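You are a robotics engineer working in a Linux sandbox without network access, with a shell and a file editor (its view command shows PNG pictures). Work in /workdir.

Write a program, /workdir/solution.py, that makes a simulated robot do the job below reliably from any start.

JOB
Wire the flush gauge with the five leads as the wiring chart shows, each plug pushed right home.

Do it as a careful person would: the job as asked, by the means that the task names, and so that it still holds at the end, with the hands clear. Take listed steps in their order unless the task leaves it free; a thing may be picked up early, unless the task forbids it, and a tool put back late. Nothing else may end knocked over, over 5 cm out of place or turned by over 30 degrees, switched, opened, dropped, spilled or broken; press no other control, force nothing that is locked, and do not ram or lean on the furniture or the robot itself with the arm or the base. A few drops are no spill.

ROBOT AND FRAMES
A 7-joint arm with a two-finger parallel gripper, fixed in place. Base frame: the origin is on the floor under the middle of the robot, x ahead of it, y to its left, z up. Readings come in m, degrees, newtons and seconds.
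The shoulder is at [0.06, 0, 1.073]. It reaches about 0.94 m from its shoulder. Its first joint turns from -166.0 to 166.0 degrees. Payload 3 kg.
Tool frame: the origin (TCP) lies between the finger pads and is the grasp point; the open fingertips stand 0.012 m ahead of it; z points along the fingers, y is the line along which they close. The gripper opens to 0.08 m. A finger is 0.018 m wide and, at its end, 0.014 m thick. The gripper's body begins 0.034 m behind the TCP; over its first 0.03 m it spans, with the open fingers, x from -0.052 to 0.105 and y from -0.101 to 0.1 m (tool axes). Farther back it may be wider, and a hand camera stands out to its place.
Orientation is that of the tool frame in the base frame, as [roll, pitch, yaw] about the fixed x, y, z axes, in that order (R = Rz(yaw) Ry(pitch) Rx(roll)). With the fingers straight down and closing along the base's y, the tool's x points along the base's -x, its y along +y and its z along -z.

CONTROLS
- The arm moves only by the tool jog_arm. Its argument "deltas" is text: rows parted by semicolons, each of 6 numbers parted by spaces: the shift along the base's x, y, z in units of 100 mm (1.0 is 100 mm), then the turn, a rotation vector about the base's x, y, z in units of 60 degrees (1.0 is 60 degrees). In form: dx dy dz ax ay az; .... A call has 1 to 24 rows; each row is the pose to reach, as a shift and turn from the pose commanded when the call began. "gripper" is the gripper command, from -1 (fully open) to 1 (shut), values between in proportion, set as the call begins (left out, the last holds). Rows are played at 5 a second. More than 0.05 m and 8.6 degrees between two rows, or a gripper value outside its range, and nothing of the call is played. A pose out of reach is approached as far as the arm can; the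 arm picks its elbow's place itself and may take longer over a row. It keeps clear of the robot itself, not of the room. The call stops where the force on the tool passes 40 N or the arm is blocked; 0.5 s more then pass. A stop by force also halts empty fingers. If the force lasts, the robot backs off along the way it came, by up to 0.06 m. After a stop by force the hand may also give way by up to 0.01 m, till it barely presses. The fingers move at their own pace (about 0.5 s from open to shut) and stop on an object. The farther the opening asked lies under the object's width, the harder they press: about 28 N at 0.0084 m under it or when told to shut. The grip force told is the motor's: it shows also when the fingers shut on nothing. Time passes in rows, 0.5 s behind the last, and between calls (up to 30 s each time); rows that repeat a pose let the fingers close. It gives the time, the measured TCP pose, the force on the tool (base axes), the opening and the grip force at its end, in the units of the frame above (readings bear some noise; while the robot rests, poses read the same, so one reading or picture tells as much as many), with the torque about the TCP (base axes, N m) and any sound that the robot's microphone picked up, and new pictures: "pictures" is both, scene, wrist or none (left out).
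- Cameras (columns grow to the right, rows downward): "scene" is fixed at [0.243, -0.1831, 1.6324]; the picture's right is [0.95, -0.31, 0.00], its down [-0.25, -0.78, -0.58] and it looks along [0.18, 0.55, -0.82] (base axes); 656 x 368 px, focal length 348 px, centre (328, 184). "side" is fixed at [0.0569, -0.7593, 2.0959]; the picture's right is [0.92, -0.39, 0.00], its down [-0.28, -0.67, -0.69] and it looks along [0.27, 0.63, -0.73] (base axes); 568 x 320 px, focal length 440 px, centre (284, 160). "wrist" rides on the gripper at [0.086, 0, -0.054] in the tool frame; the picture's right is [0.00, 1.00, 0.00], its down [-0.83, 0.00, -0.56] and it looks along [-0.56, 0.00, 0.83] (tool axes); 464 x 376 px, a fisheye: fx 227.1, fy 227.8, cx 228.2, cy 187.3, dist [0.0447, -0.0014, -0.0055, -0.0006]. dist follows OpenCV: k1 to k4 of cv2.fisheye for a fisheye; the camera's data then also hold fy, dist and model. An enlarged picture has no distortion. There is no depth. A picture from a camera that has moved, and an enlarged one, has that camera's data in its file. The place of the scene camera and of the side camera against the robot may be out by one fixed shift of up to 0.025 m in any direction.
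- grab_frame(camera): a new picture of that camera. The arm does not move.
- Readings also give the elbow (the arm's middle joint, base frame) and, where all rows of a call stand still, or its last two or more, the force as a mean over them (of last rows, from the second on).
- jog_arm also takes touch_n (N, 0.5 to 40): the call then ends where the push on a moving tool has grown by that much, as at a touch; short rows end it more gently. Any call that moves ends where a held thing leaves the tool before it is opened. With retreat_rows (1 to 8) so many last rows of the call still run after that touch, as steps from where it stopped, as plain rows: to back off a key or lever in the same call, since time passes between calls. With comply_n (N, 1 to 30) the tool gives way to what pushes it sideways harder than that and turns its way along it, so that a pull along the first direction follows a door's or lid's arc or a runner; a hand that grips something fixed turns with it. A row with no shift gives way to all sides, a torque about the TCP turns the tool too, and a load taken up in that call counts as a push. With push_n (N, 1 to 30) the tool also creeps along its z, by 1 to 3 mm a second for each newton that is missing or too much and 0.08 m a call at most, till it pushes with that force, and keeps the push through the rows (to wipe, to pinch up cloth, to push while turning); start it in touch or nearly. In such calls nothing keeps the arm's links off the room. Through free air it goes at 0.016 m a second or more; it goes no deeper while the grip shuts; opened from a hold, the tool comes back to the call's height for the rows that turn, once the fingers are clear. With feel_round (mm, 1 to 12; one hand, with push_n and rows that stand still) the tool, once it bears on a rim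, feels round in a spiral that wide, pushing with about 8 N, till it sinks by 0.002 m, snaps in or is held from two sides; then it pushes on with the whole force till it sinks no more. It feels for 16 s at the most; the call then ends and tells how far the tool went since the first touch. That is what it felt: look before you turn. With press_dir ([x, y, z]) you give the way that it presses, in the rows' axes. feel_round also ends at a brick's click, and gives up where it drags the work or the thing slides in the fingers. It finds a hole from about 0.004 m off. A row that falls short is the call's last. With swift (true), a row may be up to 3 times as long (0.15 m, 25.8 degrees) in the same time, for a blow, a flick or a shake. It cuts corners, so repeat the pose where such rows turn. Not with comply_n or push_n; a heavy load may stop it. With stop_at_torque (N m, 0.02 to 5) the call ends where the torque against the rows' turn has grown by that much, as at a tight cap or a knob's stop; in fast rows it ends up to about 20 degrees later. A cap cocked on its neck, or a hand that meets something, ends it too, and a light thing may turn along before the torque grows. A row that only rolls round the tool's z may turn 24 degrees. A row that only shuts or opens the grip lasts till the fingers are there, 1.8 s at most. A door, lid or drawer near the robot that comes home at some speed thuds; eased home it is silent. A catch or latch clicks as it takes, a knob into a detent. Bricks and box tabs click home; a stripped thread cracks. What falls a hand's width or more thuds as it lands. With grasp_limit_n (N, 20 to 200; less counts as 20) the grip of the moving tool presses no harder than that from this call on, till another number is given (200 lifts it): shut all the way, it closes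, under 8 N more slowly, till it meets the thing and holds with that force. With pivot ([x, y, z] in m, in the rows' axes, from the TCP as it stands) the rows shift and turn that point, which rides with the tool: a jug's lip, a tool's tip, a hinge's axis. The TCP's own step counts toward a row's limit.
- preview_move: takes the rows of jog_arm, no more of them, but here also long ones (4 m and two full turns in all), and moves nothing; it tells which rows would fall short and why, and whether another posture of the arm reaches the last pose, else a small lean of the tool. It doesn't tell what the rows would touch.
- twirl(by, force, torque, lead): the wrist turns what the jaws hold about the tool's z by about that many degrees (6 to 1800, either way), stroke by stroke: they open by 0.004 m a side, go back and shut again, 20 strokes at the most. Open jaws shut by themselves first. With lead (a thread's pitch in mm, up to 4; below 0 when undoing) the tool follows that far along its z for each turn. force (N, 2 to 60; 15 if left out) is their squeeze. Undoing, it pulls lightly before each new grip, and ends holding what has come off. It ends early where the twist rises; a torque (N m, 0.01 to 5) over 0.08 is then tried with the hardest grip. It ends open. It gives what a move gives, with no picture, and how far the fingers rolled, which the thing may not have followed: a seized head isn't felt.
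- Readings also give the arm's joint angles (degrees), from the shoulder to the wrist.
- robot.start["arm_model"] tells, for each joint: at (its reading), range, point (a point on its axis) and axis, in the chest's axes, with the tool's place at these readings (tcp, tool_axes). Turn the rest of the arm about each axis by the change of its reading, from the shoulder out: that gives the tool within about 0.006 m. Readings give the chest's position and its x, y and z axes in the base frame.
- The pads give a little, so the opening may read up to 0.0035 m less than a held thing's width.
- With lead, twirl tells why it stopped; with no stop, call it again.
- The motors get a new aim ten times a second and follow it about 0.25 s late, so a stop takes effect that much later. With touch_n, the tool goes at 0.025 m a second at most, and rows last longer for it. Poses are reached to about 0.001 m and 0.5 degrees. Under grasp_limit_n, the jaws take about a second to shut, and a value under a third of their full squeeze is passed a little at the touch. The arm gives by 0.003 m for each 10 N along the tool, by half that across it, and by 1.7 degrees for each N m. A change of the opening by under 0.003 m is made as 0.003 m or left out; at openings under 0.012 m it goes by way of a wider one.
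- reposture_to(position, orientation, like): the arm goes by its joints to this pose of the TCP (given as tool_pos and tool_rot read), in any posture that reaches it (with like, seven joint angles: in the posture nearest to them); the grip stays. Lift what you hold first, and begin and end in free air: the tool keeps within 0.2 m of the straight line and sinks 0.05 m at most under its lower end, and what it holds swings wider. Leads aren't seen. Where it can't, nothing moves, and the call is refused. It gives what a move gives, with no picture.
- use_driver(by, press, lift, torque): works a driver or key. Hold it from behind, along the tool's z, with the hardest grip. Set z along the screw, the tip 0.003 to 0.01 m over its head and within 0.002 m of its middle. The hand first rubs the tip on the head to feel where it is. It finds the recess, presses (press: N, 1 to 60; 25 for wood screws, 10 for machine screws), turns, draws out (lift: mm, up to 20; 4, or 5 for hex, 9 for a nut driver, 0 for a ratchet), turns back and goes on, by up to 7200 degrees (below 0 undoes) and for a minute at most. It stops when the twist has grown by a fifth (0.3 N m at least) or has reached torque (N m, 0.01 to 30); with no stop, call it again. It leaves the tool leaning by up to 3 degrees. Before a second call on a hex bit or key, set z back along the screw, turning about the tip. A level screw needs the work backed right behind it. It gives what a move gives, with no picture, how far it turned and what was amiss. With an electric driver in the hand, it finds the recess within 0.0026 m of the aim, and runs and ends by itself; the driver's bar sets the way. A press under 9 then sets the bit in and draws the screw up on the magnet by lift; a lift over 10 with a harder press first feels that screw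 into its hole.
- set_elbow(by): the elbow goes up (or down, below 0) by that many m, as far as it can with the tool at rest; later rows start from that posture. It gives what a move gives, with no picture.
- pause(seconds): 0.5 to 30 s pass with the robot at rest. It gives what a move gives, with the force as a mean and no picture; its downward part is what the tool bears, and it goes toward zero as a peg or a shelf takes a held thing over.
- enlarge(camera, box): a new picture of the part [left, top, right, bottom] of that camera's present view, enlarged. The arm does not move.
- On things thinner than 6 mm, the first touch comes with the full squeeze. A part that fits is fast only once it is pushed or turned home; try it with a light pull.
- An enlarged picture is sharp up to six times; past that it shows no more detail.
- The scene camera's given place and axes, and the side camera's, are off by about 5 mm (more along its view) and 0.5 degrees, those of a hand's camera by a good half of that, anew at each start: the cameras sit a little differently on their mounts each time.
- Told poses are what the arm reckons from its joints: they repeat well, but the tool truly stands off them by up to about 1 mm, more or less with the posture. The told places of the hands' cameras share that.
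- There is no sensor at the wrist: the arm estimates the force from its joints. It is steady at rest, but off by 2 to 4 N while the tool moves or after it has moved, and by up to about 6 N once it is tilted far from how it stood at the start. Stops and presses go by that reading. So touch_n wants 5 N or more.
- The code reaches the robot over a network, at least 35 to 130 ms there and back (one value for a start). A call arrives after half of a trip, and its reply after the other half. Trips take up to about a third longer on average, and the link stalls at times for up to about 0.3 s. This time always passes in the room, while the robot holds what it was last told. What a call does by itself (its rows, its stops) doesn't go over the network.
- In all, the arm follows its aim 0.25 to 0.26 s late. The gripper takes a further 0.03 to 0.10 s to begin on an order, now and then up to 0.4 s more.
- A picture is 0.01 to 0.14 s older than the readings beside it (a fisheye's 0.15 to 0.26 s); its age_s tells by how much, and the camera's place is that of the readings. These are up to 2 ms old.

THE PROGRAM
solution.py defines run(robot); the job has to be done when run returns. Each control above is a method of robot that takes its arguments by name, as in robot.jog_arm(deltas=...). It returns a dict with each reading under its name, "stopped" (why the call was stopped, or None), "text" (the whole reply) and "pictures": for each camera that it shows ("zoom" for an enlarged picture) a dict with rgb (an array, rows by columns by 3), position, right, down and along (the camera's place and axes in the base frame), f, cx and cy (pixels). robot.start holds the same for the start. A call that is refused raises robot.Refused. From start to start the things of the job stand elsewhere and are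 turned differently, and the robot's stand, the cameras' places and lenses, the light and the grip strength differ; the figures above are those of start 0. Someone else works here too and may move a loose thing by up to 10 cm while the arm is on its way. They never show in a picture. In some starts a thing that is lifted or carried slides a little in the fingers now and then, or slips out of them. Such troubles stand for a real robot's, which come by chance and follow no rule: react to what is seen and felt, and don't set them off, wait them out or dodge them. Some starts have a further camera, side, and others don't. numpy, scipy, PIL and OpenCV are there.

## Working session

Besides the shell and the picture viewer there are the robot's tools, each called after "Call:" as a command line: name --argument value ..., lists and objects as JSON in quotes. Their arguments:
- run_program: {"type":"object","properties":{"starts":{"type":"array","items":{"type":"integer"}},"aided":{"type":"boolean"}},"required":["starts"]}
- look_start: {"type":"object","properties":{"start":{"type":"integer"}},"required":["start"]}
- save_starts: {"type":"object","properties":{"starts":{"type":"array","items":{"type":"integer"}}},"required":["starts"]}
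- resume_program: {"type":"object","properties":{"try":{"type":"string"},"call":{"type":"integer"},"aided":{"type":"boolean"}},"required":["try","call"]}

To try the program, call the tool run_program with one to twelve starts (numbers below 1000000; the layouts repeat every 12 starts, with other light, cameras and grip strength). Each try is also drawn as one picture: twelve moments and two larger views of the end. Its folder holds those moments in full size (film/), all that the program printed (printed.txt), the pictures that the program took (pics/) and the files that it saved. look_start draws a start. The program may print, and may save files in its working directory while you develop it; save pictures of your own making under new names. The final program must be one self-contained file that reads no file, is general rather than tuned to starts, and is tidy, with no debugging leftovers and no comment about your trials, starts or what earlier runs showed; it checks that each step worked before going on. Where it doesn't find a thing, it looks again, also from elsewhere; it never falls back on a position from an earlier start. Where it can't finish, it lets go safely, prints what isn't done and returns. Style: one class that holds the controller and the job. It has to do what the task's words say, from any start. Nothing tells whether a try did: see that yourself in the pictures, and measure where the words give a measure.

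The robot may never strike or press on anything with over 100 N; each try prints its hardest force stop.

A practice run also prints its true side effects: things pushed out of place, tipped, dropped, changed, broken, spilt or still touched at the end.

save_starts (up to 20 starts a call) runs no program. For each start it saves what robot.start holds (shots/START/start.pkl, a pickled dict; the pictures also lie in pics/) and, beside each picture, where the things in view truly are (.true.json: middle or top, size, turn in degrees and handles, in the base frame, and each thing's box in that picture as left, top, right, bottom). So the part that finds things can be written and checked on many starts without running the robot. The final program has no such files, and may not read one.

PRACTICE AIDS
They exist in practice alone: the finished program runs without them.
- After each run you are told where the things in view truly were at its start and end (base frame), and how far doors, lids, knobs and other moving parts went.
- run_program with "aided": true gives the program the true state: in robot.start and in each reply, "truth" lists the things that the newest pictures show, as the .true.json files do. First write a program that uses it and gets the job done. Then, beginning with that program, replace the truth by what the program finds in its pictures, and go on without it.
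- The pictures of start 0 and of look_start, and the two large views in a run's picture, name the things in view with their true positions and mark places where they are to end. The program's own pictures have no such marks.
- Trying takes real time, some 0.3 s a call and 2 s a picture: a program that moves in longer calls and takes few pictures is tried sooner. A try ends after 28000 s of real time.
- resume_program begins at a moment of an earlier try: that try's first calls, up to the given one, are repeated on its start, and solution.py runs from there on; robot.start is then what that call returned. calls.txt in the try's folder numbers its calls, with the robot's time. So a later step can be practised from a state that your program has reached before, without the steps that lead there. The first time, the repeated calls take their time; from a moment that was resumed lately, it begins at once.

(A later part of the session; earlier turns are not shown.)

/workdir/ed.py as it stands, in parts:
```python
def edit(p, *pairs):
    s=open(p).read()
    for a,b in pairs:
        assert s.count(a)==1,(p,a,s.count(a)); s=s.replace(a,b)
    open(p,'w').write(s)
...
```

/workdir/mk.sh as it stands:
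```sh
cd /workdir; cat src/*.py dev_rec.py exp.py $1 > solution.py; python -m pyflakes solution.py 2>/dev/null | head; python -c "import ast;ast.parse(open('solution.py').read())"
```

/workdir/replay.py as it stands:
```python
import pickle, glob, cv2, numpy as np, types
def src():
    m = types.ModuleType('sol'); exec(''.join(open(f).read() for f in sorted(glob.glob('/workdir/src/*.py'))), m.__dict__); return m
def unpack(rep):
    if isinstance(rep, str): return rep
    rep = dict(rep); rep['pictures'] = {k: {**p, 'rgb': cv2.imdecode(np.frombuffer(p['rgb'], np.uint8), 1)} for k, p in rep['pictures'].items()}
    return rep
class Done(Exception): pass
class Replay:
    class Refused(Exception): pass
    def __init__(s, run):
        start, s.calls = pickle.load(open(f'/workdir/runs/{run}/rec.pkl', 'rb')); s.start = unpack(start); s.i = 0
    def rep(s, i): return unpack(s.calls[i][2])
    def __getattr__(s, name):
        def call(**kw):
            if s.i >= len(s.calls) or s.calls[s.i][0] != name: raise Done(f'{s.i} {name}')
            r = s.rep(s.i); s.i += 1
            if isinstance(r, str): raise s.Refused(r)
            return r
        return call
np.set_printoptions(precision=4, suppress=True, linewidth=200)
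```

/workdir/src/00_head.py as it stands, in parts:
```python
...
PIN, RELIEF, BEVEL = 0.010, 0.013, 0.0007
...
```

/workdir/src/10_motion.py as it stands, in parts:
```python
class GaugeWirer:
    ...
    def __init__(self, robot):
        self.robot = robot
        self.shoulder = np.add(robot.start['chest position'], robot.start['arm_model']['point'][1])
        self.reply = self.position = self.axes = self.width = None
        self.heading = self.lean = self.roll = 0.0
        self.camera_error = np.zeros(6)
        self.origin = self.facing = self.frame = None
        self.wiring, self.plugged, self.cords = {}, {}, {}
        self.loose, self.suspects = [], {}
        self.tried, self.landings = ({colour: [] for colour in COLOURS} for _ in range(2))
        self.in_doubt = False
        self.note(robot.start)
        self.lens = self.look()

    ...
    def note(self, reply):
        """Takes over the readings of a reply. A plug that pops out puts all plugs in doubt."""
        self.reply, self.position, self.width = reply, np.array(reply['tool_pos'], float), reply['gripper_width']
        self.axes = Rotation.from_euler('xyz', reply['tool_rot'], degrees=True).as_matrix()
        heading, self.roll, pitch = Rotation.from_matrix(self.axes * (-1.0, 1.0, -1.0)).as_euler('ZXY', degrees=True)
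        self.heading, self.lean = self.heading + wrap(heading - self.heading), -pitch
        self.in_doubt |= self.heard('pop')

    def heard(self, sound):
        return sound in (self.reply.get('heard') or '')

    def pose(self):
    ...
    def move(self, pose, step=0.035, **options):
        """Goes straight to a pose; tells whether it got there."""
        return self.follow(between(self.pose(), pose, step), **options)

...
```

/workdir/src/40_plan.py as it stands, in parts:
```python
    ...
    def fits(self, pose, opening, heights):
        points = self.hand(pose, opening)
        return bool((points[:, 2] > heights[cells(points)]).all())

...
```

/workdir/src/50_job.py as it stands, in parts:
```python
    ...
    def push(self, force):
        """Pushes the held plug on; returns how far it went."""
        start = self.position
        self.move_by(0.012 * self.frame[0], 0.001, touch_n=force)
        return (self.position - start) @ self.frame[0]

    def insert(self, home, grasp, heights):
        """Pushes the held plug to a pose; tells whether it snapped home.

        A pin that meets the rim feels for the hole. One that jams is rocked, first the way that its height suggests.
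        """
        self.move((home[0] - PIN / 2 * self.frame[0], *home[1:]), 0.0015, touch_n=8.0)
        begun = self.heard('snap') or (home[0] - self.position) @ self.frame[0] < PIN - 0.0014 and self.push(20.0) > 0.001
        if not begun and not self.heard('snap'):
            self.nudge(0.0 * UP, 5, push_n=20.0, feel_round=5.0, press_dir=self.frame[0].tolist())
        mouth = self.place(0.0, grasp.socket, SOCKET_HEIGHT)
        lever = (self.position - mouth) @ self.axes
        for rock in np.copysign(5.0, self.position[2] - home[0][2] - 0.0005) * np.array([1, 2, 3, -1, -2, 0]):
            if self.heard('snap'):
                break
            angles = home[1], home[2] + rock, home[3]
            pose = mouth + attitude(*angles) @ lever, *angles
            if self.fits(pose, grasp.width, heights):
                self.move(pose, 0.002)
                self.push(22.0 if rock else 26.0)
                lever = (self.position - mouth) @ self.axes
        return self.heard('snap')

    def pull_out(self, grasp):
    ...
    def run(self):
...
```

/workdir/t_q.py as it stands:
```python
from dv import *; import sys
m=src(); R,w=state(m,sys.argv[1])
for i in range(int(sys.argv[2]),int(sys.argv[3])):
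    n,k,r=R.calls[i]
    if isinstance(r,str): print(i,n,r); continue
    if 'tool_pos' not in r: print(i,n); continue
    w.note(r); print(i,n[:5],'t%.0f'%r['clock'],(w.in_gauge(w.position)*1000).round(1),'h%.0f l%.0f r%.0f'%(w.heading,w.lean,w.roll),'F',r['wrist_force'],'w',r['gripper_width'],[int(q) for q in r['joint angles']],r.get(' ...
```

```bash
cd /workdir; cat ed.py; python - <<'E'
from ed import *
edit('src/10_motion.py',
 ("        self.in_doubt = False\n        self.note(robot.start)", "        self.in_doubt = self.snapped = False\n        self.note(robot.start)"),
 ("        self.in_doubt |= self.heard('pop')\n\n    def heard(self, sound):\n        return sound in (self.reply.get('heard') or '')\n",
  "        sounds = reply.get('heard') or ''\n        self.snapped |= 'snap' in sounds\n        self.in_doubt |= 'pop' in sounds\n"))
edit('src/50_job.py',
 ("        self.move((home[0] - PIN / 2 * self.frame[0], *home[1:]), 0.0015, touch_n=8.0)\n        begun = self.heard('snap') or",
  "        self.snapped = False\n        self.move((home[0] - PIN / 2 * self.frame[0], *home[1:]), 0.0015, touch_n=8.0)\n        begun = self.snapped or"),
 ("if not begun and not self.heard('snap'):", "if not begun and not self.snapped:"),
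 ("            if self.heard('snap'):\n                break\n", ""),
 ("            if self.fits(pose, grasp.width, heights):\n                self.move(pose, 0.002)\n                self.push(22.0 if rock else 26.0)",
  "            if not self.snapped and self.fits(pose, grasp.width, heights):\n                self.move(pose, 0.002)\n                self.push(22.0 if rock else 26.0)"),
 ("        return self.heard('snap')\n", "        return self.snapped\n"))
E
grep -n "heard" src/*.py; sed -i 's/^_CAP = .*/_CAP = 1600/' exp.py; sh mk.sh; cat lg.py; cat src/60_run.py
```

```text
def edit(p, *pairs):
    s=open(p).read()
    for a,b in pairs:
        assert s.count(a)==1,(p,a,s.count(a)); s=s.replace(a,b)
    open(p,'w').write(s)
def cut(p,a,b,new):
    s=open(p).read(); i=s.index(a); j=s.index(b,i) if b else len(s); open(p,'w').write(s[:i]+new+s[j:])
src/10_motion.py:26:        sounds = reply.get('heard') or ''
import sys,re
run=sys.argv[1]; lo=int(sys.argv[2]) if len(sys.argv)>2 else 0; hi=int(sys.argv[3]) if len(sys.argv)>3 else 10**9
full=len(sys.argv)>4; n=0
for l in open(f'/workdir/runs/{run}/log.txt'):
    mm=re.search(r'#(\d+)',l); n=int(mm.group(1)) if mm else n
    if not lo<=n<=hi: continue
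    l=re.sub(r' cpu[\d.]+','',l.strip()); l=re.sub(r' +',' ',l).replace(' p0.0','').replace(' None','').replace(' r0>','>')
    l=re.sub(r'stopped in row \d+: the force on the tool changed by as much as was asked.*got','TOUCH',l)
    l=re.sub(r'; the commanded pose[^;]*?(got|one)','',l)
    if l.startswith(('STATE','PLUGGED')) or re.search(r'(survey_gauge|read_chart|choices?|enter)( \{.*)?$',l): continue
    if not full:
        if l.startswith('!') and ('snap' in l or 'TOUCH' in l and not re.search(r',\d\d\d\.\d\) h',l)) and 'pop' not in l: continue
        if re.search(r' (sight|in_hand|take|lay|put_away|pull_out|side_view) ?',l) and 'TROUBLE' not in l or 'push True' in l or 'insert True' in l or re.search(r'check <.*> True',l): continue
        if ' scan ' in l:
            if not re.search('MISSED|FALSE|ODD|SUSP',l): continue
            l=re.sub(r' scan .*plugged',' scan plugged',l)
        l=re.sub(r'(\d)\.\d(?=[,)> ])',r'\1',l) if 'PULL' not in l else l
        l=re.sub(r'#(\d+)-\d+',r'#\1',l).replace(' CHOICE','')
    print(l[:330])
    def run(self):
        try:
            self.work()
        except (RuntimeError, self.robot.Refused) as trouble:
            print('Stopped:', trouble)
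            self.let_go()
        for colour in COLOURS:
            count = sum(plug.colour == colour and left not in self.suspects for left, plug in self.plugged.items())
            if count < 2:
                print('Not done: the %s lead has %d of its 2 plugs in.' % (colour, count))


def run(robot):
    GaugeWirer(robot).run()
```

```bash
cd /workdir; grep -n "def run" src/*.py; tail -15 src/50_job.py
```

```text
src/50_job.py:266:    def run(self):
src/60_run.py:1:    def run(self):
src/60_run.py:13:def run(robot):
            misses = 0 if choice and self.step(*choice) else misses + 1
            if misses > 12:
                break
        raise RuntimeError('too many steps failed')

    def run(self):
        try:
            self.work()
        except (RuntimeError, self.robot.Refused) as trouble:
            print('Stopped:', trouble)
            self.let_go()
        for colour in COLOURS:
            count = sum(plug.colour == colour and left not in self.suspects for left, plug in self.plugged.items())
            if count < 2:
                print('Not done: the %s lead has %d of its 2 plugs in.' % (colour, count))
```

```bash
cd /workdir; python - <<'E'
s=open('src/50_job.py').read(); i=s.index('    def run(self):'); open('src/50_job.py','w').write(s[:i])
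E
sh mk.sh; grep -n "def run" solution.py
```

```text
1277:    def run(self):
1289:def run(robot):
1398:def run(robot):
```

Call:
run_program --starts '[24,25,27,28,30,31,32,35]' --aided true

```text
start 24: the program ran to its end; ended at 1096 s after 500 calls; force stops 0; side effects: none; picture: runs/029_start24/film.png
truly, at the start (base frame, m): red lead middle [0.256, 0.347, 0.743]; red plug middle [0.265, 0.643, 0.747], turned -2.0 degrees; red plug middle [0.246, 0.052, 0.747], turned 178.0 degrees; yellow lead middle [0.323, 0.425, 0.743]; yellow plug middle [0.321, 0.721, 0.747], turned 1.0 degrees; yellow plug middle [0.327, 0.13, 0.747], turned -180.0 degrees; green lead middle [0.491, 0.25, 0.743]; green plug middle [0.536, 0.54, 0.747], turned -9.0 degrees; green plug middle [0.451, -0.038, 0.747], turned -179.0 degrees; blue lead middle [0.459, 0.246, 0.743]; blue plug middle [0.448, 0.538, 0.747], turned -3.0 degrees; blue plug middle [0.512, -0.042, 0.747], turned -176.0 degrees; black lead middle [0.489, 0.352, 0.743]; black plug middle [0.53, 0.645, 0.746], turned -7.0 degrees; black plug middle [0.423, 0.066, 0.746], turned 162.0 degrees
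truly, at the end (base frame, m): red lead middle [0.431, 0.556, 0.761]; red plug middle [0.536, 0.711, 0.785], turned -91.0 degrees; red plug middle [0.537, 0.44, 0.785], turned -90.0 degrees; yellow lead middle [0.389, 0.543, 0.753]; yellow plug middle [0.536, 0.6, 0.785], turned -91.0 degrees; yellow plug middle [0.536, 0.49, 0.784], turned -90.0 degrees; green lead middle [0.388, 0.275, 0.754]; green plug middle [0.536, 0.18, 0.785], turned -90.0 degrees; green plug middle [0.537, 0.34, 0.785], turned -90.0 degrees; blue lead middle [0.403, 0.235, 0.756]; blue plug middle [0.537, 0.09, 0.785], turned -90.0 degrees; blue plug middle [0.537, 0.39, 0.785], turned -90.0 degrees; black lead middle [0.401, 0.152, 0.755]; black plug middle [0.536, -0.01, 0.785], turned -90.0 degrees; black plug middle [0.536, 0.29, 0.785], turned -90.0 degrees

start 25: the program ran to its end; ended at 1083 s after 481 calls; force stops 0; side effects: none; picture: runs/029_start25/film.png
truly, at the start (base frame, m): red lead middle [0.32, 0.344, 0.743]; red plug middle [0.355, 0.637, 0.747], turned -5.0 degrees; red plug middle [0.304, 0.05, 0.747], turned 174.0 degrees; yellow lead middle [0.344, 0.413, 0.743]; yellow plug middle [0.304, 0.705, 0.747], turned 7.0 degrees; yellow plug middle [0.387, 0.121, 0.747], turned -172.0 degrees; green lead middle [0.426, 0.363, 0.743]; green plug middle [0.41, 0.659, 0.747], turned 3.0 degrees; green plug middle [0.444, 0.068, 0.747], turned -177.0 degrees; blue lead middle [0.497, 0.193, 0.743]; blue plug middle [0.468, 0.488, 0.747], turned 6.0 degrees; blue plug middle [0.526, -0.101, 0.747], turned -174.0 degrees; black lead middle [0.556, 0.346, 0.743]; black plug middle [0.578, 0.641, 0.746], turned -4.0 degrees; black plug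 middle [0.534, 0.051, 0.746], turned 176.0 degrees
truly, at the end (base frame, m): red lead middle [0.445, 0.51, 0.764]; red plug middle [0.587, 0.39, 0.785], turned -90.0 degrees; red plug middle [0.587, 0.66, 0.785], turned -91.0 degrees; yellow lead middle [0.44, 0.504, 0.755]; yellow plug middle [0.587, 0.55, 0.785], turned -90.0 degrees; yellow plug middle [0.587, 0.44, 0.785], turned -90.0 degrees; green lead middle [0.445, 0.18, 0.757]; green plug middle [0.587, 0.29, 0.785], turned -90.0 degrees; green plug middle [0.587, 0.13, 0.784], turned -89.0 degrees; blue lead middle [0.45, 0.197, 0.755]; blue plug middle [0.587, 0.34, 0.784], turned -90.0 degrees; blue plug middle [0.587, 0.04, 0.785], turned -90.0 degrees; black lead middle [0.454, 0.113, 0.755]; black plug middle [0.586, 0.24, 0.785], turned -91.0 degrees; black plug middle [0.586, -0.06, 0.785], turned -91.0 degrees

start 27: the program ran to its end; ended at 1134 s after 527 calls; force stops 0; side effects: none; picture: runs/029_start27/film.png
truly, at the start (base frame, m): red lead middle [0.361, 0.194, 0.743]; red plug middle [0.358, 0.49, 0.747], turned 1.0 degrees; red plug middle [0.364, -0.101, 0.747], turned -179.0 degrees; yellow lead middle [0.456, 0.277, 0.743]; yellow plug middle [0.424, 0.568, 0.747], turned 6.0 degrees; yellow plug middle [0.491, -0.008, 0.747], turned -156.0 degrees; green lead middle [0.477, 0.122, 0.743]; green plug middle [0.466, 0.414, 0.748], turned -2.0 degrees; green plug middle [0.488, -0.172, 0.747], turned -175.0 degrees; blue lead middle [0.558, 0.206, 0.743]; blue plug middle [0.578, 0.501, 0.747], turned -4.0 degrees; blue plug middle [0.538, -0.089, 0.747], turned 176.0 degrees; black lead middle [0.589, 0.082, 0.743]; black plug middle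 [0.592, 0.378, 0.746], turned -1.0 degrees; black plug middle [0.584, -0.213, 0.746], turned 179.0 degrees
truly, at the end (base frame, m): red lead middle [0.496, 0.44, 0.758]; red plug middle [0.636, 0.56, 0.785], turned -90.0 degrees; red plug middle [0.637, 0.291, 0.785], turned -91.0 degrees; yellow lead middle [0.487, 0.415, 0.757]; yellow plug middle [0.636, 0.45, 0.785], turned 90.0 degrees; yellow plug middle [0.636, 0.341, 0.785], turned 90.0 degrees; green lead middle [0.485, 0.107, 0.757]; green plug middle [0.637, 0.03, 0.784], turned -90.0 degrees; green plug middle [0.637, 0.19, 0.785], turned -90.0 degrees; blue lead middle [0.502, 0.1, 0.759]; blue plug middle [0.637, -0.06, 0.785], turned 90.0 degrees; blue plug middle [0.637, 0.24, 0.785], turned 90.0 degrees; black lead middle [0.502, 0.001, 0.755]; black plug middle [0.637, -0.16, 0.785], turned -90.0 degrees; black plug middle [0.636, 0.141, 0.785], turned -90.0 degrees

start 28: the program ran to its end; ended at 1186 s after 535 calls; force stops 0; side effects: none; picture: runs/029_start28/film.png
truly, at the start (base frame, m): red lead middle [0.338, 0.403, 0.743]; red plug middle [0.291, 0.695, 0.747], turned 10.0 degrees; red plug middle [0.384, 0.111, 0.747], turned -174.0 degrees; yellow lead middle [0.444, 0.424, 0.743]; yellow plug middle [0.398, 0.716, 0.747], turned 10.0 degrees; yellow plug middle [0.5, 0.133, 0.747], turned -173.0 degrees; green lead middle [0.357, 0.143, 0.743]; green plug middle [0.385, 0.438, 0.747], turned -4.0 degrees; green plug middle [0.337, -0.152, 0.747], turned 175.0 degrees; blue lead middle [0.4, 0.285, 0.743]; blue plug middle [0.403, 0.58, 0.747], turned -1.0 degrees; blue plug middle [0.396, -0.011, 0.747], turned 179.0 degrees; black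 lead middle [0.483, 0.354, 0.743]; black plug middle [0.515, 0.645, 0.746], turned -3.0 degrees; black plug middle [0.443, 0.063, 0.746], turned 173.0 degrees
truly, at the end (base frame, m): red lead middle [0.432, 0.457, 0.76]; red plug middle [0.537, 0.61, 0.785], turned -90.0 degrees; red plug middle [0.537, 0.34, 0.786], turned -90.0 degrees; yellow lead middle [0.392, 0.458, 0.753]; yellow plug middle [0.537, 0.5, 0.785], turned -90.0 degrees; yellow plug middle [0.537, 0.39, 0.785], turned -89.0 degrees; green lead middle [0.395, 0.135, 0.756]; green plug middle [0.537, 0.24, 0.785], turned -90.0 degrees; green plug middle [0.537, 0.08, 0.785], turned -90.0 degrees; blue lead middle [0.404, 0.163, 0.756]; blue plug middle [0.537, 0.29, 0.785], turned -90.0 degrees; blue plug middle [0.537, -0.01, 0.785], turned -90.0 degrees; black lead middle [0.409, 0.058, 0.754]; black plug middle [0.536, -0.11, 0.785], turned -90.0 degrees; black plug middle [0.536, 0.19, 0.785], turned -90.0 degrees

start 30: the program ran to its end; ended at 1248 s after 583 calls; force stops 0; side effects: none; picture: runs/029_start30/film.png
truly, at the start (base frame, m): red lead middle [0.359, 0.367, 0.743]; red plug middle [0.414, 0.657, 0.747], turned -11.0 degrees; red plug middle [0.305, 0.076, 0.747], turned 169.0 degrees; yellow lead middle [0.356, 0.226, 0.743]; yellow plug middle [0.315, 0.512, 0.747], turned 31.0 degrees; yellow plug middle [0.338, -0.068, 0.747], turned 175.0 degrees; green lead middle [0.408, 0.193, 0.743]; green plug middle [0.425, 0.488, 0.747], turned -3.0 degrees; green plug middle [0.392, -0.102, 0.747], turned 177.0 degrees; blue lead middle [0.573, 0.27, 0.743]; blue plug middle [0.573, 0.566, 0.747], turned 0.0 degrees; blue plug middle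 [0.573, -0.025, 0.747], turned 180.0 degrees; black lead middle [0.533, 0.163, 0.743]; black plug middle [0.505, 0.455, 0.746], turned 12.0 degrees; black plug middle [0.518, -0.131, 0.746], turned 176.0 degrees
truly, at the end (base frame, m): red lead middle [0.447, 0.442, 0.755]; red plug middle [0.587, 0.56, 0.785], turned -90.0 degrees; red plug middle [0.587, 0.29, 0.785], turned -90.0 degrees; yellow lead middle [0.438, 0.379, 0.757]; yellow plug middle [0.586, 0.45, 0.784], turned -90.0 degrees; yellow plug middle [0.587, 0.34, 0.785], turned -90.0 degrees; green lead middle [0.437, 0.092, 0.758]; green plug middle [0.587, 0.03, 0.785], turned -90.0 degrees; green plug middle [0.587, 0.19, 0.785], turned -90.0 degrees; blue lead middle [0.449, 0.089, 0.756]; blue plug middle [0.587, -0.06, 0.785], turned -90.0 degrees; blue plug middle [0.586, 0.24, 0.784], turned -90.0 degrees; black lead middle [0.45, -0.016, 0.754]; black plug middle [0.586, 0.14, 0.785], turned -90.0 degrees; black plug middle [0.586, -0.16, 0.785], turned -90.0 degrees
Trying again: the green plug did not go home

start 31: the program ran to its end; ended at 1023 s after 479 calls; force stops 0; side effects: none; picture: runs/029_start31/film.png
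truly, at the start (base frame, m): red lead middle [0.26, 0.288, 0.743]; red plug middle [0.253, 0.584, 0.747], turned 1.0 degrees; red plug middle [0.267, -0.008, 0.747], turned -179.0 degrees; yellow lead middle [0.399, 0.308, 0.743]; yellow plug middle [0.357, 0.601, 0.747], turned 8.0 degrees; yellow plug middle [0.443, 0.016, 0.747], turned -172.0 degrees; green lead middle [0.341, 0.219, 0.743]; green plug middle [0.385, 0.511, 0.748], turned -9.0 degrees; green plug middle [0.303, -0.075, 0.747], turned 173.0 degrees; blue lead middle [0.46, 0.111, 0.743]; blue plug middle [0.438, 0.406, 0.747], turned 4.0 degrees; blue plug middle [0.483, -0.184, 0.747], turned -176.0 degrees; black lead middle [0.499, 0.21, 0.743]; black plug middle [0.474, 0.504, 0.746], turned 5.0 degrees; black plug middle [0.523, -0.085, 0.746], turned -175.0 degrees; wiring chart middle [0.851, 0.269, 0.946], turned -92.0 degrees
truly, at the end (base frame, m): red lead middle [0.396, 0.438, 0.757]; red plug middle [0.536, 0.56, 0.785], turned -90.0 degrees; red plug middle [0.537, 0.29, 0.785], turned -90.0 degrees; yellow lead middle [0.391, 0.415, 0.755]; yellow plug middle [0.537, 0.45, 0.785], turned -90.0 degrees; yellow plug middle [0.537, 0.34, 0.785], turned -90.0 degrees; green lead middle [0.391, 0.089, 0.757]; green plug middle [0.537, 0.19, 0.785], turned -90.0 degrees; green plug middle [0.537, 0.03, 0.785], turned -90.0 degrees; blue lead middle [0.401, 0.101, 0.756]; blue plug middle [0.537, 0.24, 0.785], turned -90.0 degrees; blue plug middle [0.537, -0.06, 0.785], turned -90.0 degrees; black lead middle [0.4, -0.002, 0.755]; black plug middle [0.536, 0.14, 0.785], turned -90.0 degrees; black plug middle [0.536, -0.16, 0.785], turned -90.0 degrees

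start 32: the program ran to its end; ended at 1175 s after 607 calls; force stops 1, the hardest at 40 N; side effects: fg yellow lead a on the floor; fg yellow lead b on the floor; picture: runs/029_start32/film.png
truly, at the start (base frame, m): red lead middle [0.297, 0.484, 0.743]; red plug middle [0.34, 0.773, 0.747], turned -15.0 degrees; red plug middle [0.259, 0.193, 0.747], turned 169.0 degrees; yellow lead middle [0.312, 0.394, 0.744]; yellow plug middle [0.292, 0.687, 0.747], turned 0.0 degrees; yellow plug middle [0.315, 0.102, 0.747], turned -180.0 degrees; green lead middle [0.376, 0.378, 0.743]; green plug middle [0.386, 0.673, 0.747], turned -2.0 degrees; green plug middle [0.367, 0.082, 0.747], turned 178.0 degrees; blue lead middle [0.428, 0.23, 0.743]; blue plug middle [0.412, 0.525, 0.747], turned 3.0 degrees; blue plug middle [0.444, -0.065, 0.747], turned -177.0 degrees; black lead middle [0.526, 0.263, 0.743]; black plug middle [0.539, 0.558, 0.746], turned -3.0 degrees; black plug middle [0.511, -0.032, 0.746], turned 177.0 degrees
truly, at the end (base frame, m): red lead middle [0.399, 0.547, 0.754]; red plug middle [0.536, 0.661, 0.784], turned -91.0 degrees; red plug middle [0.537, 0.39, 0.785], turned -90.0 degrees; yellow lead middle [0.258, 0.472, 0.003]; yellow plug middle [0.228, 0.52, 0.008], turned 83.0 degrees; yellow plug middle [0.158, 0.642, 0.008], turned 9.0 degrees; green lead middle [0.388, 0.199, 0.756]; green plug middle [0.536, 0.289, 0.785], turned -88.0 degrees; green plug middle [0.537, 0.13, 0.785], turned -90.0 degrees; blue lead middle [0.405, 0.168, 0.758]; blue plug middle [0.537, 0.04, 0.785], turned -90.0 degrees; blue plug middle [0.537, 0.34, 0.785], turned -90.0 degrees; black lead middle [0.4, 0.104, 0.756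]; black plug middle [0.536, 0.24, 0.785], turned -90.0 degrees; black plug middle [0.536, -0.059, 0.785], turned -92.0 degrees
Trying again: the blue plug did not go home
Stopped: too many steps failed
Not done: the yellow lead has 0 of its 2 plugs in.

start 35: the program ran to its end; ended at 1100 s after 482 calls; force stops 0; side effects: none; picture: runs/029_start35/film.png
truly, at the start (base frame, m): red lead middle [0.419, 0.375, 0.743]; red plug middle [0.467, 0.665, 0.747], turned -6.0 degrees; red plug middle [0.376, 0.084, 0.747], turned 178.0 degrees; yellow lead middle [0.453, 0.46, 0.744]; yellow plug middle [0.429, 0.745, 0.747], turned -7.0 degrees; yellow plug middle [0.423, 0.179, 0.747], turned 159.0 degrees; green lead middle [0.481, 0.328, 0.743]; green plug middle [0.512, 0.622, 0.747], turned -5.0 degrees; green plug middle [0.451, 0.034, 0.747], turned 174.0 degrees; blue lead middle [0.556, 0.262, 0.744]; blue plug middle [0.463, 0.539, 0.751], turned 29.0 degrees; blue plug middle [0.622, -0.025, 0.747], turned -171.0 degrees; black lead middle [0.572, 0.154, 0.743]; black plug middle [0.618, 0.444, 0.746], turned -7.0 degrees; black plug middle [0.53, -0.136, 0.746], turned 171.0 degrees
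truly, at the end (base frame, m): red lead middle [0.5, 0.449, 0.764]; red plug middle [0.637, 0.34, 0.785], turned -90.0 degrees; red plug middle [0.636, 0.61, 0.786], turned -90.0 degrees; yellow lead middle [0.49, 0.436, 0.754]; yellow plug middle [0.636, 0.5, 0.784], turned -90.0 degrees; yellow plug middle [0.637, 0.39, 0.785], turned -90.0 degrees; green lead middle [0.492, 0.148, 0.755]; green plug middle [0.637, 0.24, 0.785], turned -90.0 degrees; green plug middle [0.637, 0.08, 0.785], turned -90.0 degrees; blue lead middle [0.499, 0.135, 0.757]; blue plug middle [0.636, 0.29, 0.784], turned -89.0 degrees; blue plug middle [0.637, -0.01, 0.785], turned -90.0 degrees; black lead middle [0.502, 0.045, 0.755]; black plug middle [0.636, -0.109, 0.785], turned -90.0 degrees; black plug middle [0.636, 0.19, 0.785], turned -90.0 degrees
```

```bash
cd /workdir; python lg.py 029_start32 | head -90
```

```text
#41 t58 drag black <G(-24,164,12) h90 l0 o30 ->None>
#41 t58 drag_goal <P(-224,204,12) h90 l0>
! #54 (-84,174,29) h89 l0 F[0, -2, 0.9] w0.003 stopped in row 3: the force on the tool passed its limit at 40 N (the readings are from after the stop)
#70 t104 drag black <G(-85,164,12) h90 l0 o18 ->None>
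#70 t104 drag_goal <P(-225,184,12) h90 l0>
#100 t153 connect black <G(-229,245,15) h90 l7 o28 ->-0>
#115 t239 draw_out landing (-170,-540,7)
#126 t251 push 0.008299
#143 t273 connect black <G(-188,-508,17) h-100 l28 o28 ->-0>
! #160 (-55,-399,70) h0 l28 F[0, -0, 0.5] w0.0181 OUT OF REACH
#179 t346 connect blue <G(-143,185,16) h90 l14 o23 ->0>
#194 t423 draw_out landing (-150,-450,7)
! #205 (-25,0,46) h-1 l13 F[-3, -1, 0.4] w0.0138 stopped in row 5: it sank and bears again, or is held from two sides
#207 t448 push 0.0029
#209 t452 push 0.0021
#204 t452 insert False at (-20,-0,36) F[-5, -2, -0.1] w0.014
#194 plug_in TROUBLE the blue plug did not go home | at (-47,0,39) w0.0139
#230 t488 connect blue <G(-119,-54,16) h-25 l14 o23 ->-0>
#245 t560 draw_out landing (-140,90,7)
#254 t573 push 0.0077
#271 t594 connect blue <G(-153,-3,16) h80 l14 o23 ->0>
#289 t632 push 0.0073
#306 t653 connect green <G(-173,309,16) h80 l14 o23 ->-0.05>
#321 t733 draw_out landing (-160,-490,7)
#349 t772 connect green <G(-158,-432,15) h-75 l7 o23 ->-0.21>
#367 t815 push 0.0076
#384 t835 connect red <G(-215,433,16) h75 l21 o23 ->0.32 r12>
! #400 (-268,289,644) h76 l21 F[1, -0, -0.1] w0.0139 thud, thud
#399 t906 draw_out landing (-220,20,7)
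#409 t920 push 0.0069
#413 t939 scan plugged 7 MISSED yel(-326,179,-733) h173 t90 MISSED yel(-396,302,-733) h99 t90
#426 t939 connect red <G(-172,-7,16) h-65 l14 o23 ->0.05>
#444 t974 push 0.0074
#448 t997 scan plugged 8 MISSED yel(-326,179,-733) h173 t90 MISSED yel(-396,302,-733) h99 t90
#461 t1011 scan plugged 8 MISSED yel(-326,179,-733) h173 t90 MISSED yel(-396,302,-733) h99 t90
#473 t1024 scan plugged 8 MISSED yel(-326,179,-733) h173 t90 MISSED yel(-396,302,-733) h99 t90
#485 t1039 scan plugged 8 MISSED yel(-326,179,-733) h173 t90 MISSED yel(-396,302,-733) h99 t90
#497 t1053 scan plugged 8 MISSED yel(-326,179,-733) h173 t90 MISSED yel(-396,302,-733) h99 t90
#509 t1068 scan plugged 8 MISSED yel(-326,179,-733) h173 t90 MISSED yel(-396,302,-733) h99 t90
#521 t1083 scan plugged 8 MISSED yel(-326,179,-733) h173 t90 MISSED yel(-396,302,-733) h99 t90
#533 t1097 scan plugged 8 MISSED yel(-326,179,-733) h173 t90 MISSED yel(-396,302,-733) h99 t90
#545 t1111 scan plugged 8 MISSED yel(-326,179,-733) h173 t90 MISSED yel(-396,302,-733) h99 t90
#557 t1126 scan plugged 8 MISSED yel(-326,179,-733) h173 t90 MISSED yel(-396,302,-733) h99 t90
#569 t1140 scan plugged 8 MISSED yel(-326,179,-733) h173 t90 MISSED yel(-396,302,-733) h99 t90
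#581 t1156 scan plugged 8 MISSED yel(-326,179,-733) h173 t90 MISSED yel(-396,302,-733) h99 t90
#593 t1171 scan plugged 8 MISSED yel(-326,179,-733) h173 t90 MISSED yel(-396,302,-733) h99 t90
#1 work TROUBLE too many steps failed | at (-110,-399,289) w0.0227
```

View /workdir/runs/029_start32/film.png

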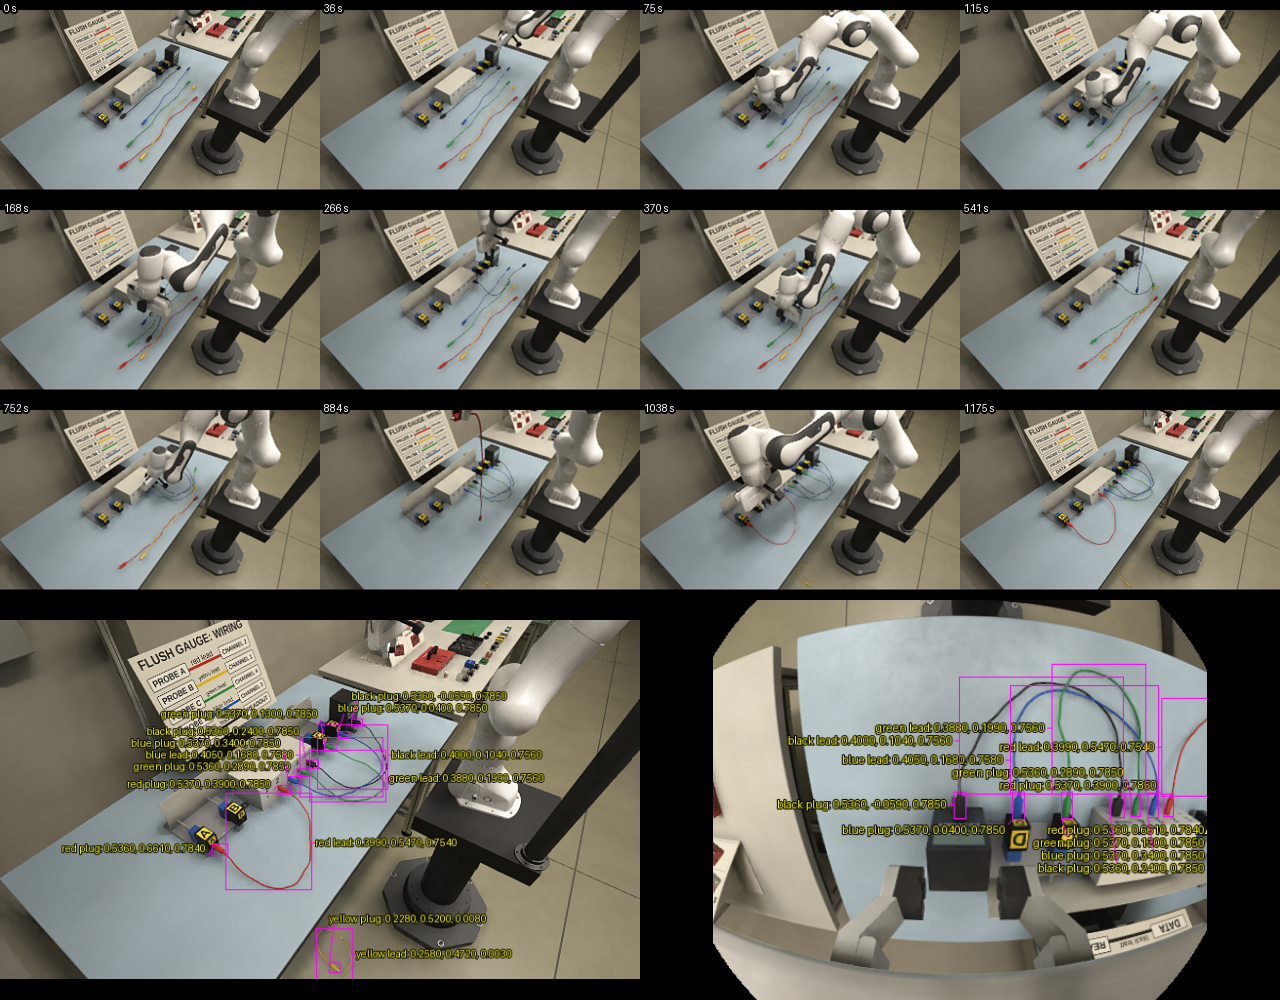

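```bash
cd /workdir; cat t_m.py; cat dv.py; python lg.py 029_start32 370 402 f; python t_q.py 029_start32 392 402; python t_m.py 029_start32:372
```

```text
"""photo maps at the first scan from each RUN:CALL on"""
from dv import *
import sys
m=src(); ims=[]
for a in sys.argv[1:]:
    run,_,calls=a.partition(':')
    for call in calls.split(','):
        call=min(c for c in scans(run) if c>=int(call))
        R,w=state(m,run); set_plugged(m,w,plugged_at(run,call)); w.find_plugs=(lambda *a:[]) if 0 else w.find_plugs
        offline_scan(m,R,w,scan_calls(R,call)); im=draw_map(m,w,photo=True); cv2.putText(im,'%s %d'%(run,call),(5,25),0,0.9,(255,255,255),2); ims.append(im)
grid(ims,2,'v/a.png',0.62)
from replay import *; from grid import grid
import re
COL={'red':(0,0,255),'yellow':(0,220,255),'green':(0,170,0),'blue':(255,80,0),'black':(40,40,40)}
def xy(m,w,p): return tuple(int(x) for x in m.cells(w.in_gauge(p))[::-1])
def draw_map(m,w,grasp=None,photo=False,traces=True,rest=None):
    g=w.map_grid(); im=np.full(g.shape,225,np.uint8); im[w.heights()>0]=170
    if photo:
        lefts=w.in_gauge(g[0])[:,1]; st=np.array([w.in_gauge(v.origin)[1] for v in w.views]); k=abs(lefts[:,None]-st).argmin(1)
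        for j,v in enumerate(w.views):
            if (k==j).any(): im[:,k==j]=np.nan_to_num(m.rectify(v,g[:,k==j]))[...,::-1].clip(0,255)
    else:
        for c,mask in w.cords.items(): im[mask]=COL[c]
    for p in w.loose:
        a,b=[xy(m,w,p.middle+s*m.ahead(p.heading)) for s in (0,0.04)]
        cv2.arrowedLine(im,a,b,(255,0,255),1); cv2.circle(im,a,3,(255,255,255),1)
    if rest is not None:
        a,b=[xy(m,w,rest.middle+s*m.ahead(rest.heading)) for s in (-0.03,0.03)]; cv2.arrowedLine(im,a,b,(0,128,255),3)
    for pose,col in ((grasp and grasp.pose,(255,255,0)),):
        if pose is not None:
            pts=w.hand(pose,grasp.opening); im[m.cells(pts[pts[:,2]<0.075])]=col
    return im[60:480,100:1300].copy()
def truth_plugs(rep):
    return [(t['name'].split()[0],np.array(t['centre']),(t['yaw']+270)%360-180,t['tilt']) for t in rep.get('truth',[]) if 'plug' in t['name']]
def state(m,run):
    R=Replay(run); w=m.GaugeWirer(R); import os
    l=[l for f in ('log.txt','printed.txt') if os.path.exists(f'/workdir/runs/{run}/{f}') for l in open(f'/workdir/runs/{run}/{f}') if l.startswith('STATE')][0]
    v=[float(x) for x in re.findall(r'-?\d+\.?\d*(?:e-?\d+)?',l)]
    w.set_frame(np.array(v[:3])-[0,0,0.045],v[3]); w.camera_error=np.array(v[4:10])
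    w.wiring={'red': (0.32, 0.05), 'yellow': (0.21, 0.1), 'green': (-0.21, -0.05), 'blue': (-0.3, 0.0), 'black': (-0.1, -0.4)}
    return R,w
def scan_calls(R,start):
    """the four map zooms from call start on"""
    out=[]
    for i in range(start,len(R.calls)):
        n,kw,_=R.calls[i]
        if n=='enlarge' and kw['box'][2]-kw['box'][0]>200: out.append(i)
        if len(out)==4: return out
def offline_scan(m,R,w,idx,offset=0.0):
    it=iter(idx); w.views=[]
    def pose_at(i):
        while 'tool_pos' not in R.calls[i][2]: i-=1
        w.note(R.calls[i][2])
    pose_at(idx[0])
    def zoom(*a):
        i=next(it); pose_at(i); v=w.as_view(R.rep(i)['pictures']['zoom']); w.views.append(v); return v
    w.move=w.fly=lambda *a,**k: True; w.settle=lambda *a: None; w.zoom=zoom; w.in_doubt=False
    w.scan(offset)
def fg(w,g): return '<%s h%.0f l%.0f o%.0f ->%s r%.0f>'%((w.in_gauge(g.pose[0])*1000).round(),g.pose[1],g.pose[2],g.opening*1000,getattr(g,'socket',None),getattr(g,'roll',0))
def plugged_at(run,call):
    out={}
    for l in open(f'/workdir/runs/{run}/log.txt'):
        g=re.match(r'PLUGGED #(\d+) (.*)',l)
        if g and int(g.group(1))<=call: out=eval(g.group(2))
    return out
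def scans(run):
    return [int(g.group(1)) for l in open(f'/workdir/runs/{run}/log.txt') for g in [re.match(r'#(\d+)-\d+ t\d+ cpu\S+ scan',l)] if g]
def set_plugged(m,w,table):
    for left,(colour,position,heading,lean,roll,width,opening) in table.items():
        plug=m.new_plug(colour,None,w.facing)
        w.plugged[left]=m.changed(plug,middle=w.place(-plug.shape[0],left,0.045),grasp=m.SimpleNamespace(pose=(np.array(position),heading,lean,roll),width=width,opening=opening,socket=left,roll=roll))
def at_scan(m,run,call,offset=0.0):
    R,w=state(m,run); set_plugged(m,w,plugged_at(run,call)); offline_scan(m,R,w,scan_calls(R,call),offset); return R,w
def gap(m,w,pose,opening):
    pts=w.hand(pose,opening); best=(9999,)
    for lo,hi in np.array(w.fixed_boxes()):
        d=np.linalg.norm(np.maximum(np.maximum(lo-pts,pts-hi),0),axis=1); k=d.argmin()
        if d[k]*1000<best[0]: best=(round(float(d[k])*1000,1),(m.hand_points(round(opening,3))[k]*1000).round(),(pts[k]*1000).round())
    return best
#371-384 t835 scan red(-214,436,75) red(-298,-150,-95) yel(-263,348,90) yel(-252,-245,-75) plugged 6
#384 t835 CHOICE connect red <G(-215,433,16) h75 l21 o23 ->0.32 r12>
#384-389 t841 side_view h10 l14
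#393-395 t849 sight <red(-213.9,435.1,7.2) h75.4 p0.2 s0.78> from <red(-214.0,436.0,7.2) h75.1 s0.95> TRUE red(-214,432,7) h75 t90
#395-399 t856 take at (-214.4,432.0,15.9) F[0.9, -1.0, 0.9] w0.0139
! #400 (-268.6,289.2,644.3) h76 l21 F[1.3, -0.5, -0.1] w0.0139 thud, thud
#399-406 t906 draw_out landing (-220,20,7)
392 jog_a t847 [-214.8  432.6   65.1] h75 l21 r0 F [0.2, -0.5, 0.9] w 0.0226 [68, 61, 1, 67, 0, 29, -6]   
393 pause t849 [-214.8  433.    65.9] h75 l21 r0 F [0.2, -0.6, 0.5] w 0.0226 [68, 61, 1, 67, 0, 29, -6]   
394 enlarge
395 jog_a t851 [-214.5  433.    67. ] h76 l21 r0 F [-0.2, -1.0, -0.4] w 0.0226 [68, 61, 2, 67, 0, 29, -6]   
396 jog_a t853 [-214.9  431.4   24.4] h75 l21 r-0 F [0.4, -0.5, 1.0] w 0.0226 [68, 67, 2, 64, 0, 27, -6]   
397 jog_a t855 [-214.5  432.    15.9] h75 l21 r-0 F [1.0, -0.9, 0.8] w 0.0226 [68, 68, 2, 63, 0, 27, -6]   
398 jog_a t856 [-214.4  432.    15.9] h75 l21 r-0 F [0.9, -1.0, 0.9] w 0.0139 [68, 68, 2, 63, 0, 27, -6]   
399 jog_a t858 [-214.6  432.    41.5] h76 l21 r0 F [0.6, -0.8, -3.0] w 0.0139 [68, 64, 2, 66, 0, 28, -6]   
400 jog_a t884 [-268.6  289.2  644.3] h76 l21 r0 F [1.3, -0.5, -0.1] w 0.0139 [65, 17, 6, 54, 0, 86, -4] thud, thud  
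401 jog_a t890 [-219.1  113.9  645.8] h90 l14 r0 F [0.3, 0.8, -0.5] w 0.0139 [53, -5, 1, 81, 8, 92, -33]   
```

View /workdir/v/a.png

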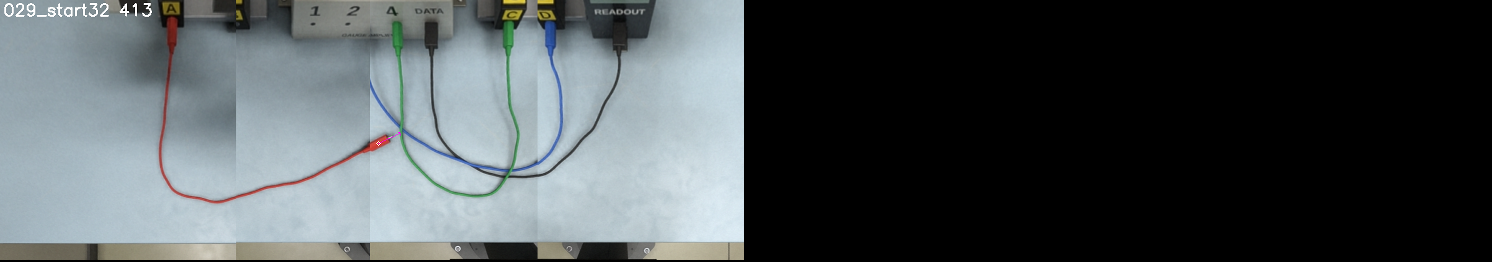

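```bash
cd /workdir; sed -i "s/grid(ims,2,'v\/a.png',0.62)/grid(ims,2 if len(ims)>1 else 1,'v\/a.png',0.62 if len(ims)>1 else 1.2)/" t_m.py; python t_m.py 029_start32:371; ls runs/029_start32/film; sed -n 399,402p runs/029_start32/calls.txt
```

```text
00_0s.png
01_36s.png
02_75s.png
03_115s.png
04_168s.png
05_266s.png
06_370s.png
07_541s.png
08_752s.png
09_884s.png
10_1038s.png
11_1175s.png
399 856.4 s jog_arm
400 857.8 s jog_arm
401 884.5 s jog_arm
402 889.8 s jog_arm
```

View /workdir/v/a.png

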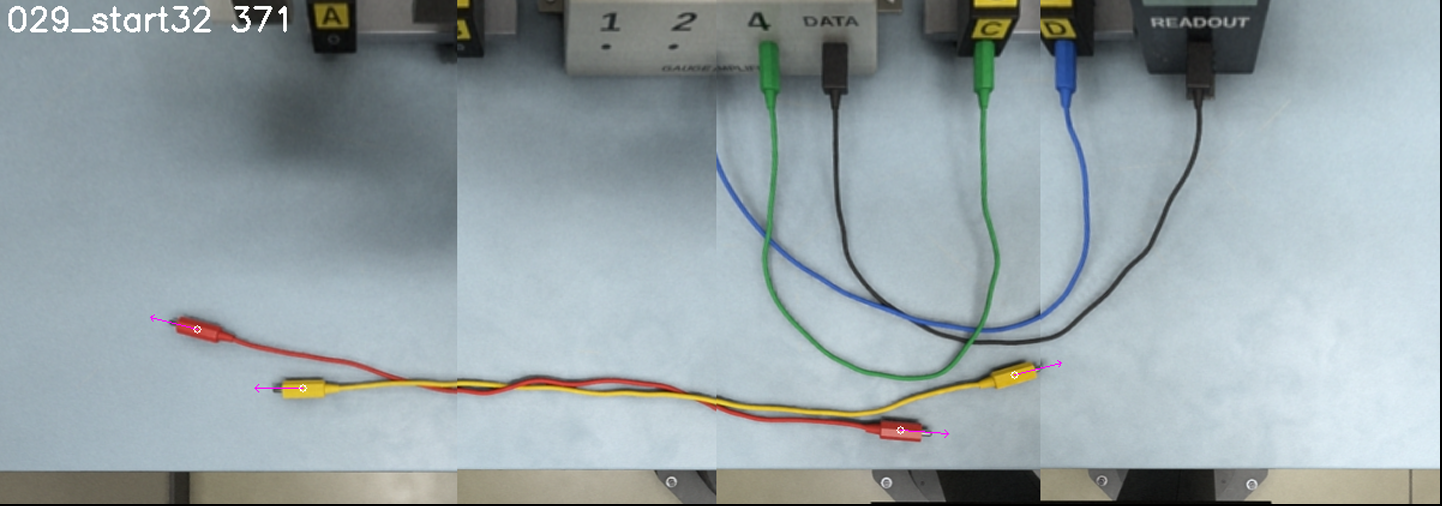

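```bash
cd /workdir; python t_q.py 029_start32 46 58; python t_q.py 029_start32 200 214; python lg.py 029_start32 179 215 f; python t_m.py 029_start32:25,55
```

```text
46 jog_a t71 [-23.6 163.9  12. ] h90 l0 r0 F [3.7, 0.2, 4.5] w 0.0302 [45, 51, 2, 90, -2, 38, -41]   
47 jog_a t72 [-23.7 163.9  12. ] h90 l0 r0 F [3.9, 0.2, 5.0] w 0.0302 [45, 51, 2, 90, -2, 38, -41]   
48 jog_a t73 [-23.8 163.8  12. ] h90 l-0 r0 F [2.5, -0.9, 3.4] w 0.03 [45, 51, 2, 90, -2, 39, -41]   
49 jog_a t73 [-23.7 163.8  12.1] h90 l-0 r0 F [2.2, -1.4, 2.9] w 0.03 [45, 51, 2, 90, -2, 39, -41]   
50 jog_a t74 [-23.8 164.   13.4] h90 l-0 r0 F [0.9, -1.1, 2.0] w 0.03 [45, 51, 2, 90, -2, 39, -41]   
51 jog_a t76 [-23.8 164.   13.4] h90 l-0 r0 F [1.0, -1.1, 2.1] w 0.003 [45, 51, 2, 90, -2, 39, -41]   
52 jog_a t77 [-23.9 163.9  33.2] h90 l-0 r0 F [0.6, -0.5, -0.8] w 0.003 [45, 48, 2, 91, -2, 40, -41]   
53 jog_a t81 [-84.9 175.1  33.3] h89 l0 r0 F [1.0, -3.6, 0.5] w 0.003 [50, 43, 1, 100, -1, 35, -37]  stopped in row 15: the force on the tool chan 
54 jog_a t82 [-84.8 174.9  29.9] h89 l0 r-1 F [0.2, -2.7, 0.9] w 0.003 [50, 44, 1, 100, -1, 34, -36]  stopped in row 3: the force on the tool passe 
55 jog_a t83 [-84.2 175.4  30.1] h89 l0 r-1 F [0.1, -2.4, 0.8] w 0.0281 [50, 44, 1, 100, -1, 34, -36]   
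56 jog_a t85 [-83.3 174.9  80.5] h89 l0 r-1 F [0.6, -0.5, -1.0] w 0.0281 [50, 38, 1, 102, -1, 39, -36]   
57 jog_a t87 [-84.5 175.3 219.7] h89 l0 r-0 F [0.7, -0.8, 0.2] w 0.0281 [49, 25, 2, 100, -1, 53, -36]   
200 jog_a t419 [-150.5 -182.1  469.3] h90 l14 r-0 F [1.1, -1.8, 0.6] w 0.0139 [39, -37, -15, 134, 2, 76, -64]   
201 jog_a t423 [-149.4   13.9  269.6] h90 l14 r-0 F [0.4, -1.1, -0.8] w 0.0138 [49, -8, -6, 141, 14, 38, -57]   
202 jog_a t427 [-47.4  -0.2  68.5] h0 l14 r0 F [2.0, -0.7, 1.4] w 0.0138 [58, 28, -19, 131, -1, 11, 44]   
203 jog_a t428 [-48.1   0.2  53.2] h0 l14 r0 F [0.9, 0.1, 1.7] w 0.0138 [58, 30, -18, 130, -1, 9, 43]   
204 jog_a t432 [-28.4  -0.3  52.9] h0 l14 r0 F [0.5, -0.8, -0.7] w 0.0138 [55, 31, -17, 127, 0, 10, 42]  stopped in row 17: the force on the tool chan 
205 jog_a t443 [-25.3   0.5  46.8] h-1 l13 r-0 F [-3.1, -1.7, 0.4] w 0.0138 [54, 32, -16, 126, 0, 12, 42]  stopped in row 5: it sank and bears again, or 
206 jog_a t444 [-25.6  -0.4  43.8] h0 l19 r0 F [-2.2, 0.8, 0.5] w 0.0138 [60, 34, -22, 128, -2, 4, 46]   
207 jog_a t448 [-22.7  -0.3  40.7] h0 l18 r0 F [-2.1, -1.2, 0.1] w 0.0139 [59, 35, -21, 127, -2, 5, 45]  stopped in row 14: the force on the tool chan 
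208 jog_a t449 [-22.3  -0.4  38.6] h0 l24 r0 F [-3.2, -1.3, 0.0] w 0.0139 [67, 38, -28, 129, -2, 0, 49]   
209 jog_a t452 [-20.2  -0.4  36.4] h0 l24 r-0 F [-5.7, -2.9, -0.1] w 0.014 [67, 38, -28, 129, -2, -1, 49]  stopped in row 13: the force on the tool chan 
210 jog_a t456 [-47.3   0.1  39. ] h0 l24 r-0 F [2.9, -0.5, 0.5] w 0.0139 [72, 37, -30, 133, -1, -2, 50]   
211 jog_a t459 [-197.1  -50.4   86.5] h-0 l24 r0 F [2.7, 0.4, 0.3] w 0.0139 [115, 23, -59, 161, 4, -6, 55]   
212 jog_a t463 [-128.6  -49.2   31.5] h0 l24 r0 F [0.5, 0.2, 1.7] w 0.0139 [83, 33, -37, 149, -2, -12, 55]  stopped in row 17: the force on the tool chan 
213 jog_a t464 [-127.7  -49.5   29.7] h0 l24 r0 F [1.9, -0.2, 2.2] w 0.0139 [82, 34, -36, 149, -2, -13, 55]  stopped in row 3: the force on the tool chang 
#179 t346 CHOICE connect blue <G(-143,185,16) h90 l14 o23 ->0.0>
#179-184 t352 side_view h-0 l14
#188-190 t361 sight <blue(-143.4,187.4,7.2) h90.5 p-0.1 s0.74> from <blue(-143.0,188.0,7.2) h90.1 s0.95> TRUE blu(-143,185,6) h90 t90
#190-194 t368 take at (-144.3,184.3,15.4) F[1.3, -0.2, 1.8] w0.0139
#194-202 t423 draw_out landing (-150,-450,7)
! #204 (-28.4,-0.3,52.9) h0 l14 F[0.5, -0.8, -0.7] w0.0138 TOUCH
! #205 (-25.3,0.5,46.8) h-1 l13 F[-3.1, -1.7, 0.4] w0.0138 stopped in row 5: it sank and bears again, or is held from two sides
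! #207 (-22.7,-0.3,40.7) h0 l18 F[-2.1, -1.2, 0.1] w0.0139 TOUCH
#207-208 t448 push 0.0029
! #209 (-20.2,-0.4,36.4) h0 l24 F[-5.7, -2.9, -0.1] w0.014 TOUCH
#209-210 t452 push 0.0021
#204-210 t452 insert False at (-20.2,-0.4,36.4) F[-5.7, -2.9, -0.1] w0.014
#210-211 t456 pull_out
#194-211 plug_in TROUBLE the blue plug did not go home | at (-47.3,0.1,39.0) w0.0139
! #212 (-128.6,-49.2,31.5) h0 l24 F[0.5, 0.2, 1.7] w0.0139 TOUCH
! #213 (-127.7,-49.5,29.7) h0 l24 F[1.9, -0.2, 2.2] w0.0139 TOUCH
#211-217 t468 lay at (-128.3,-49.6,80.1) F[0.9, -0.1, -1.5] w0.0389
#211-217 t468 put_away
```

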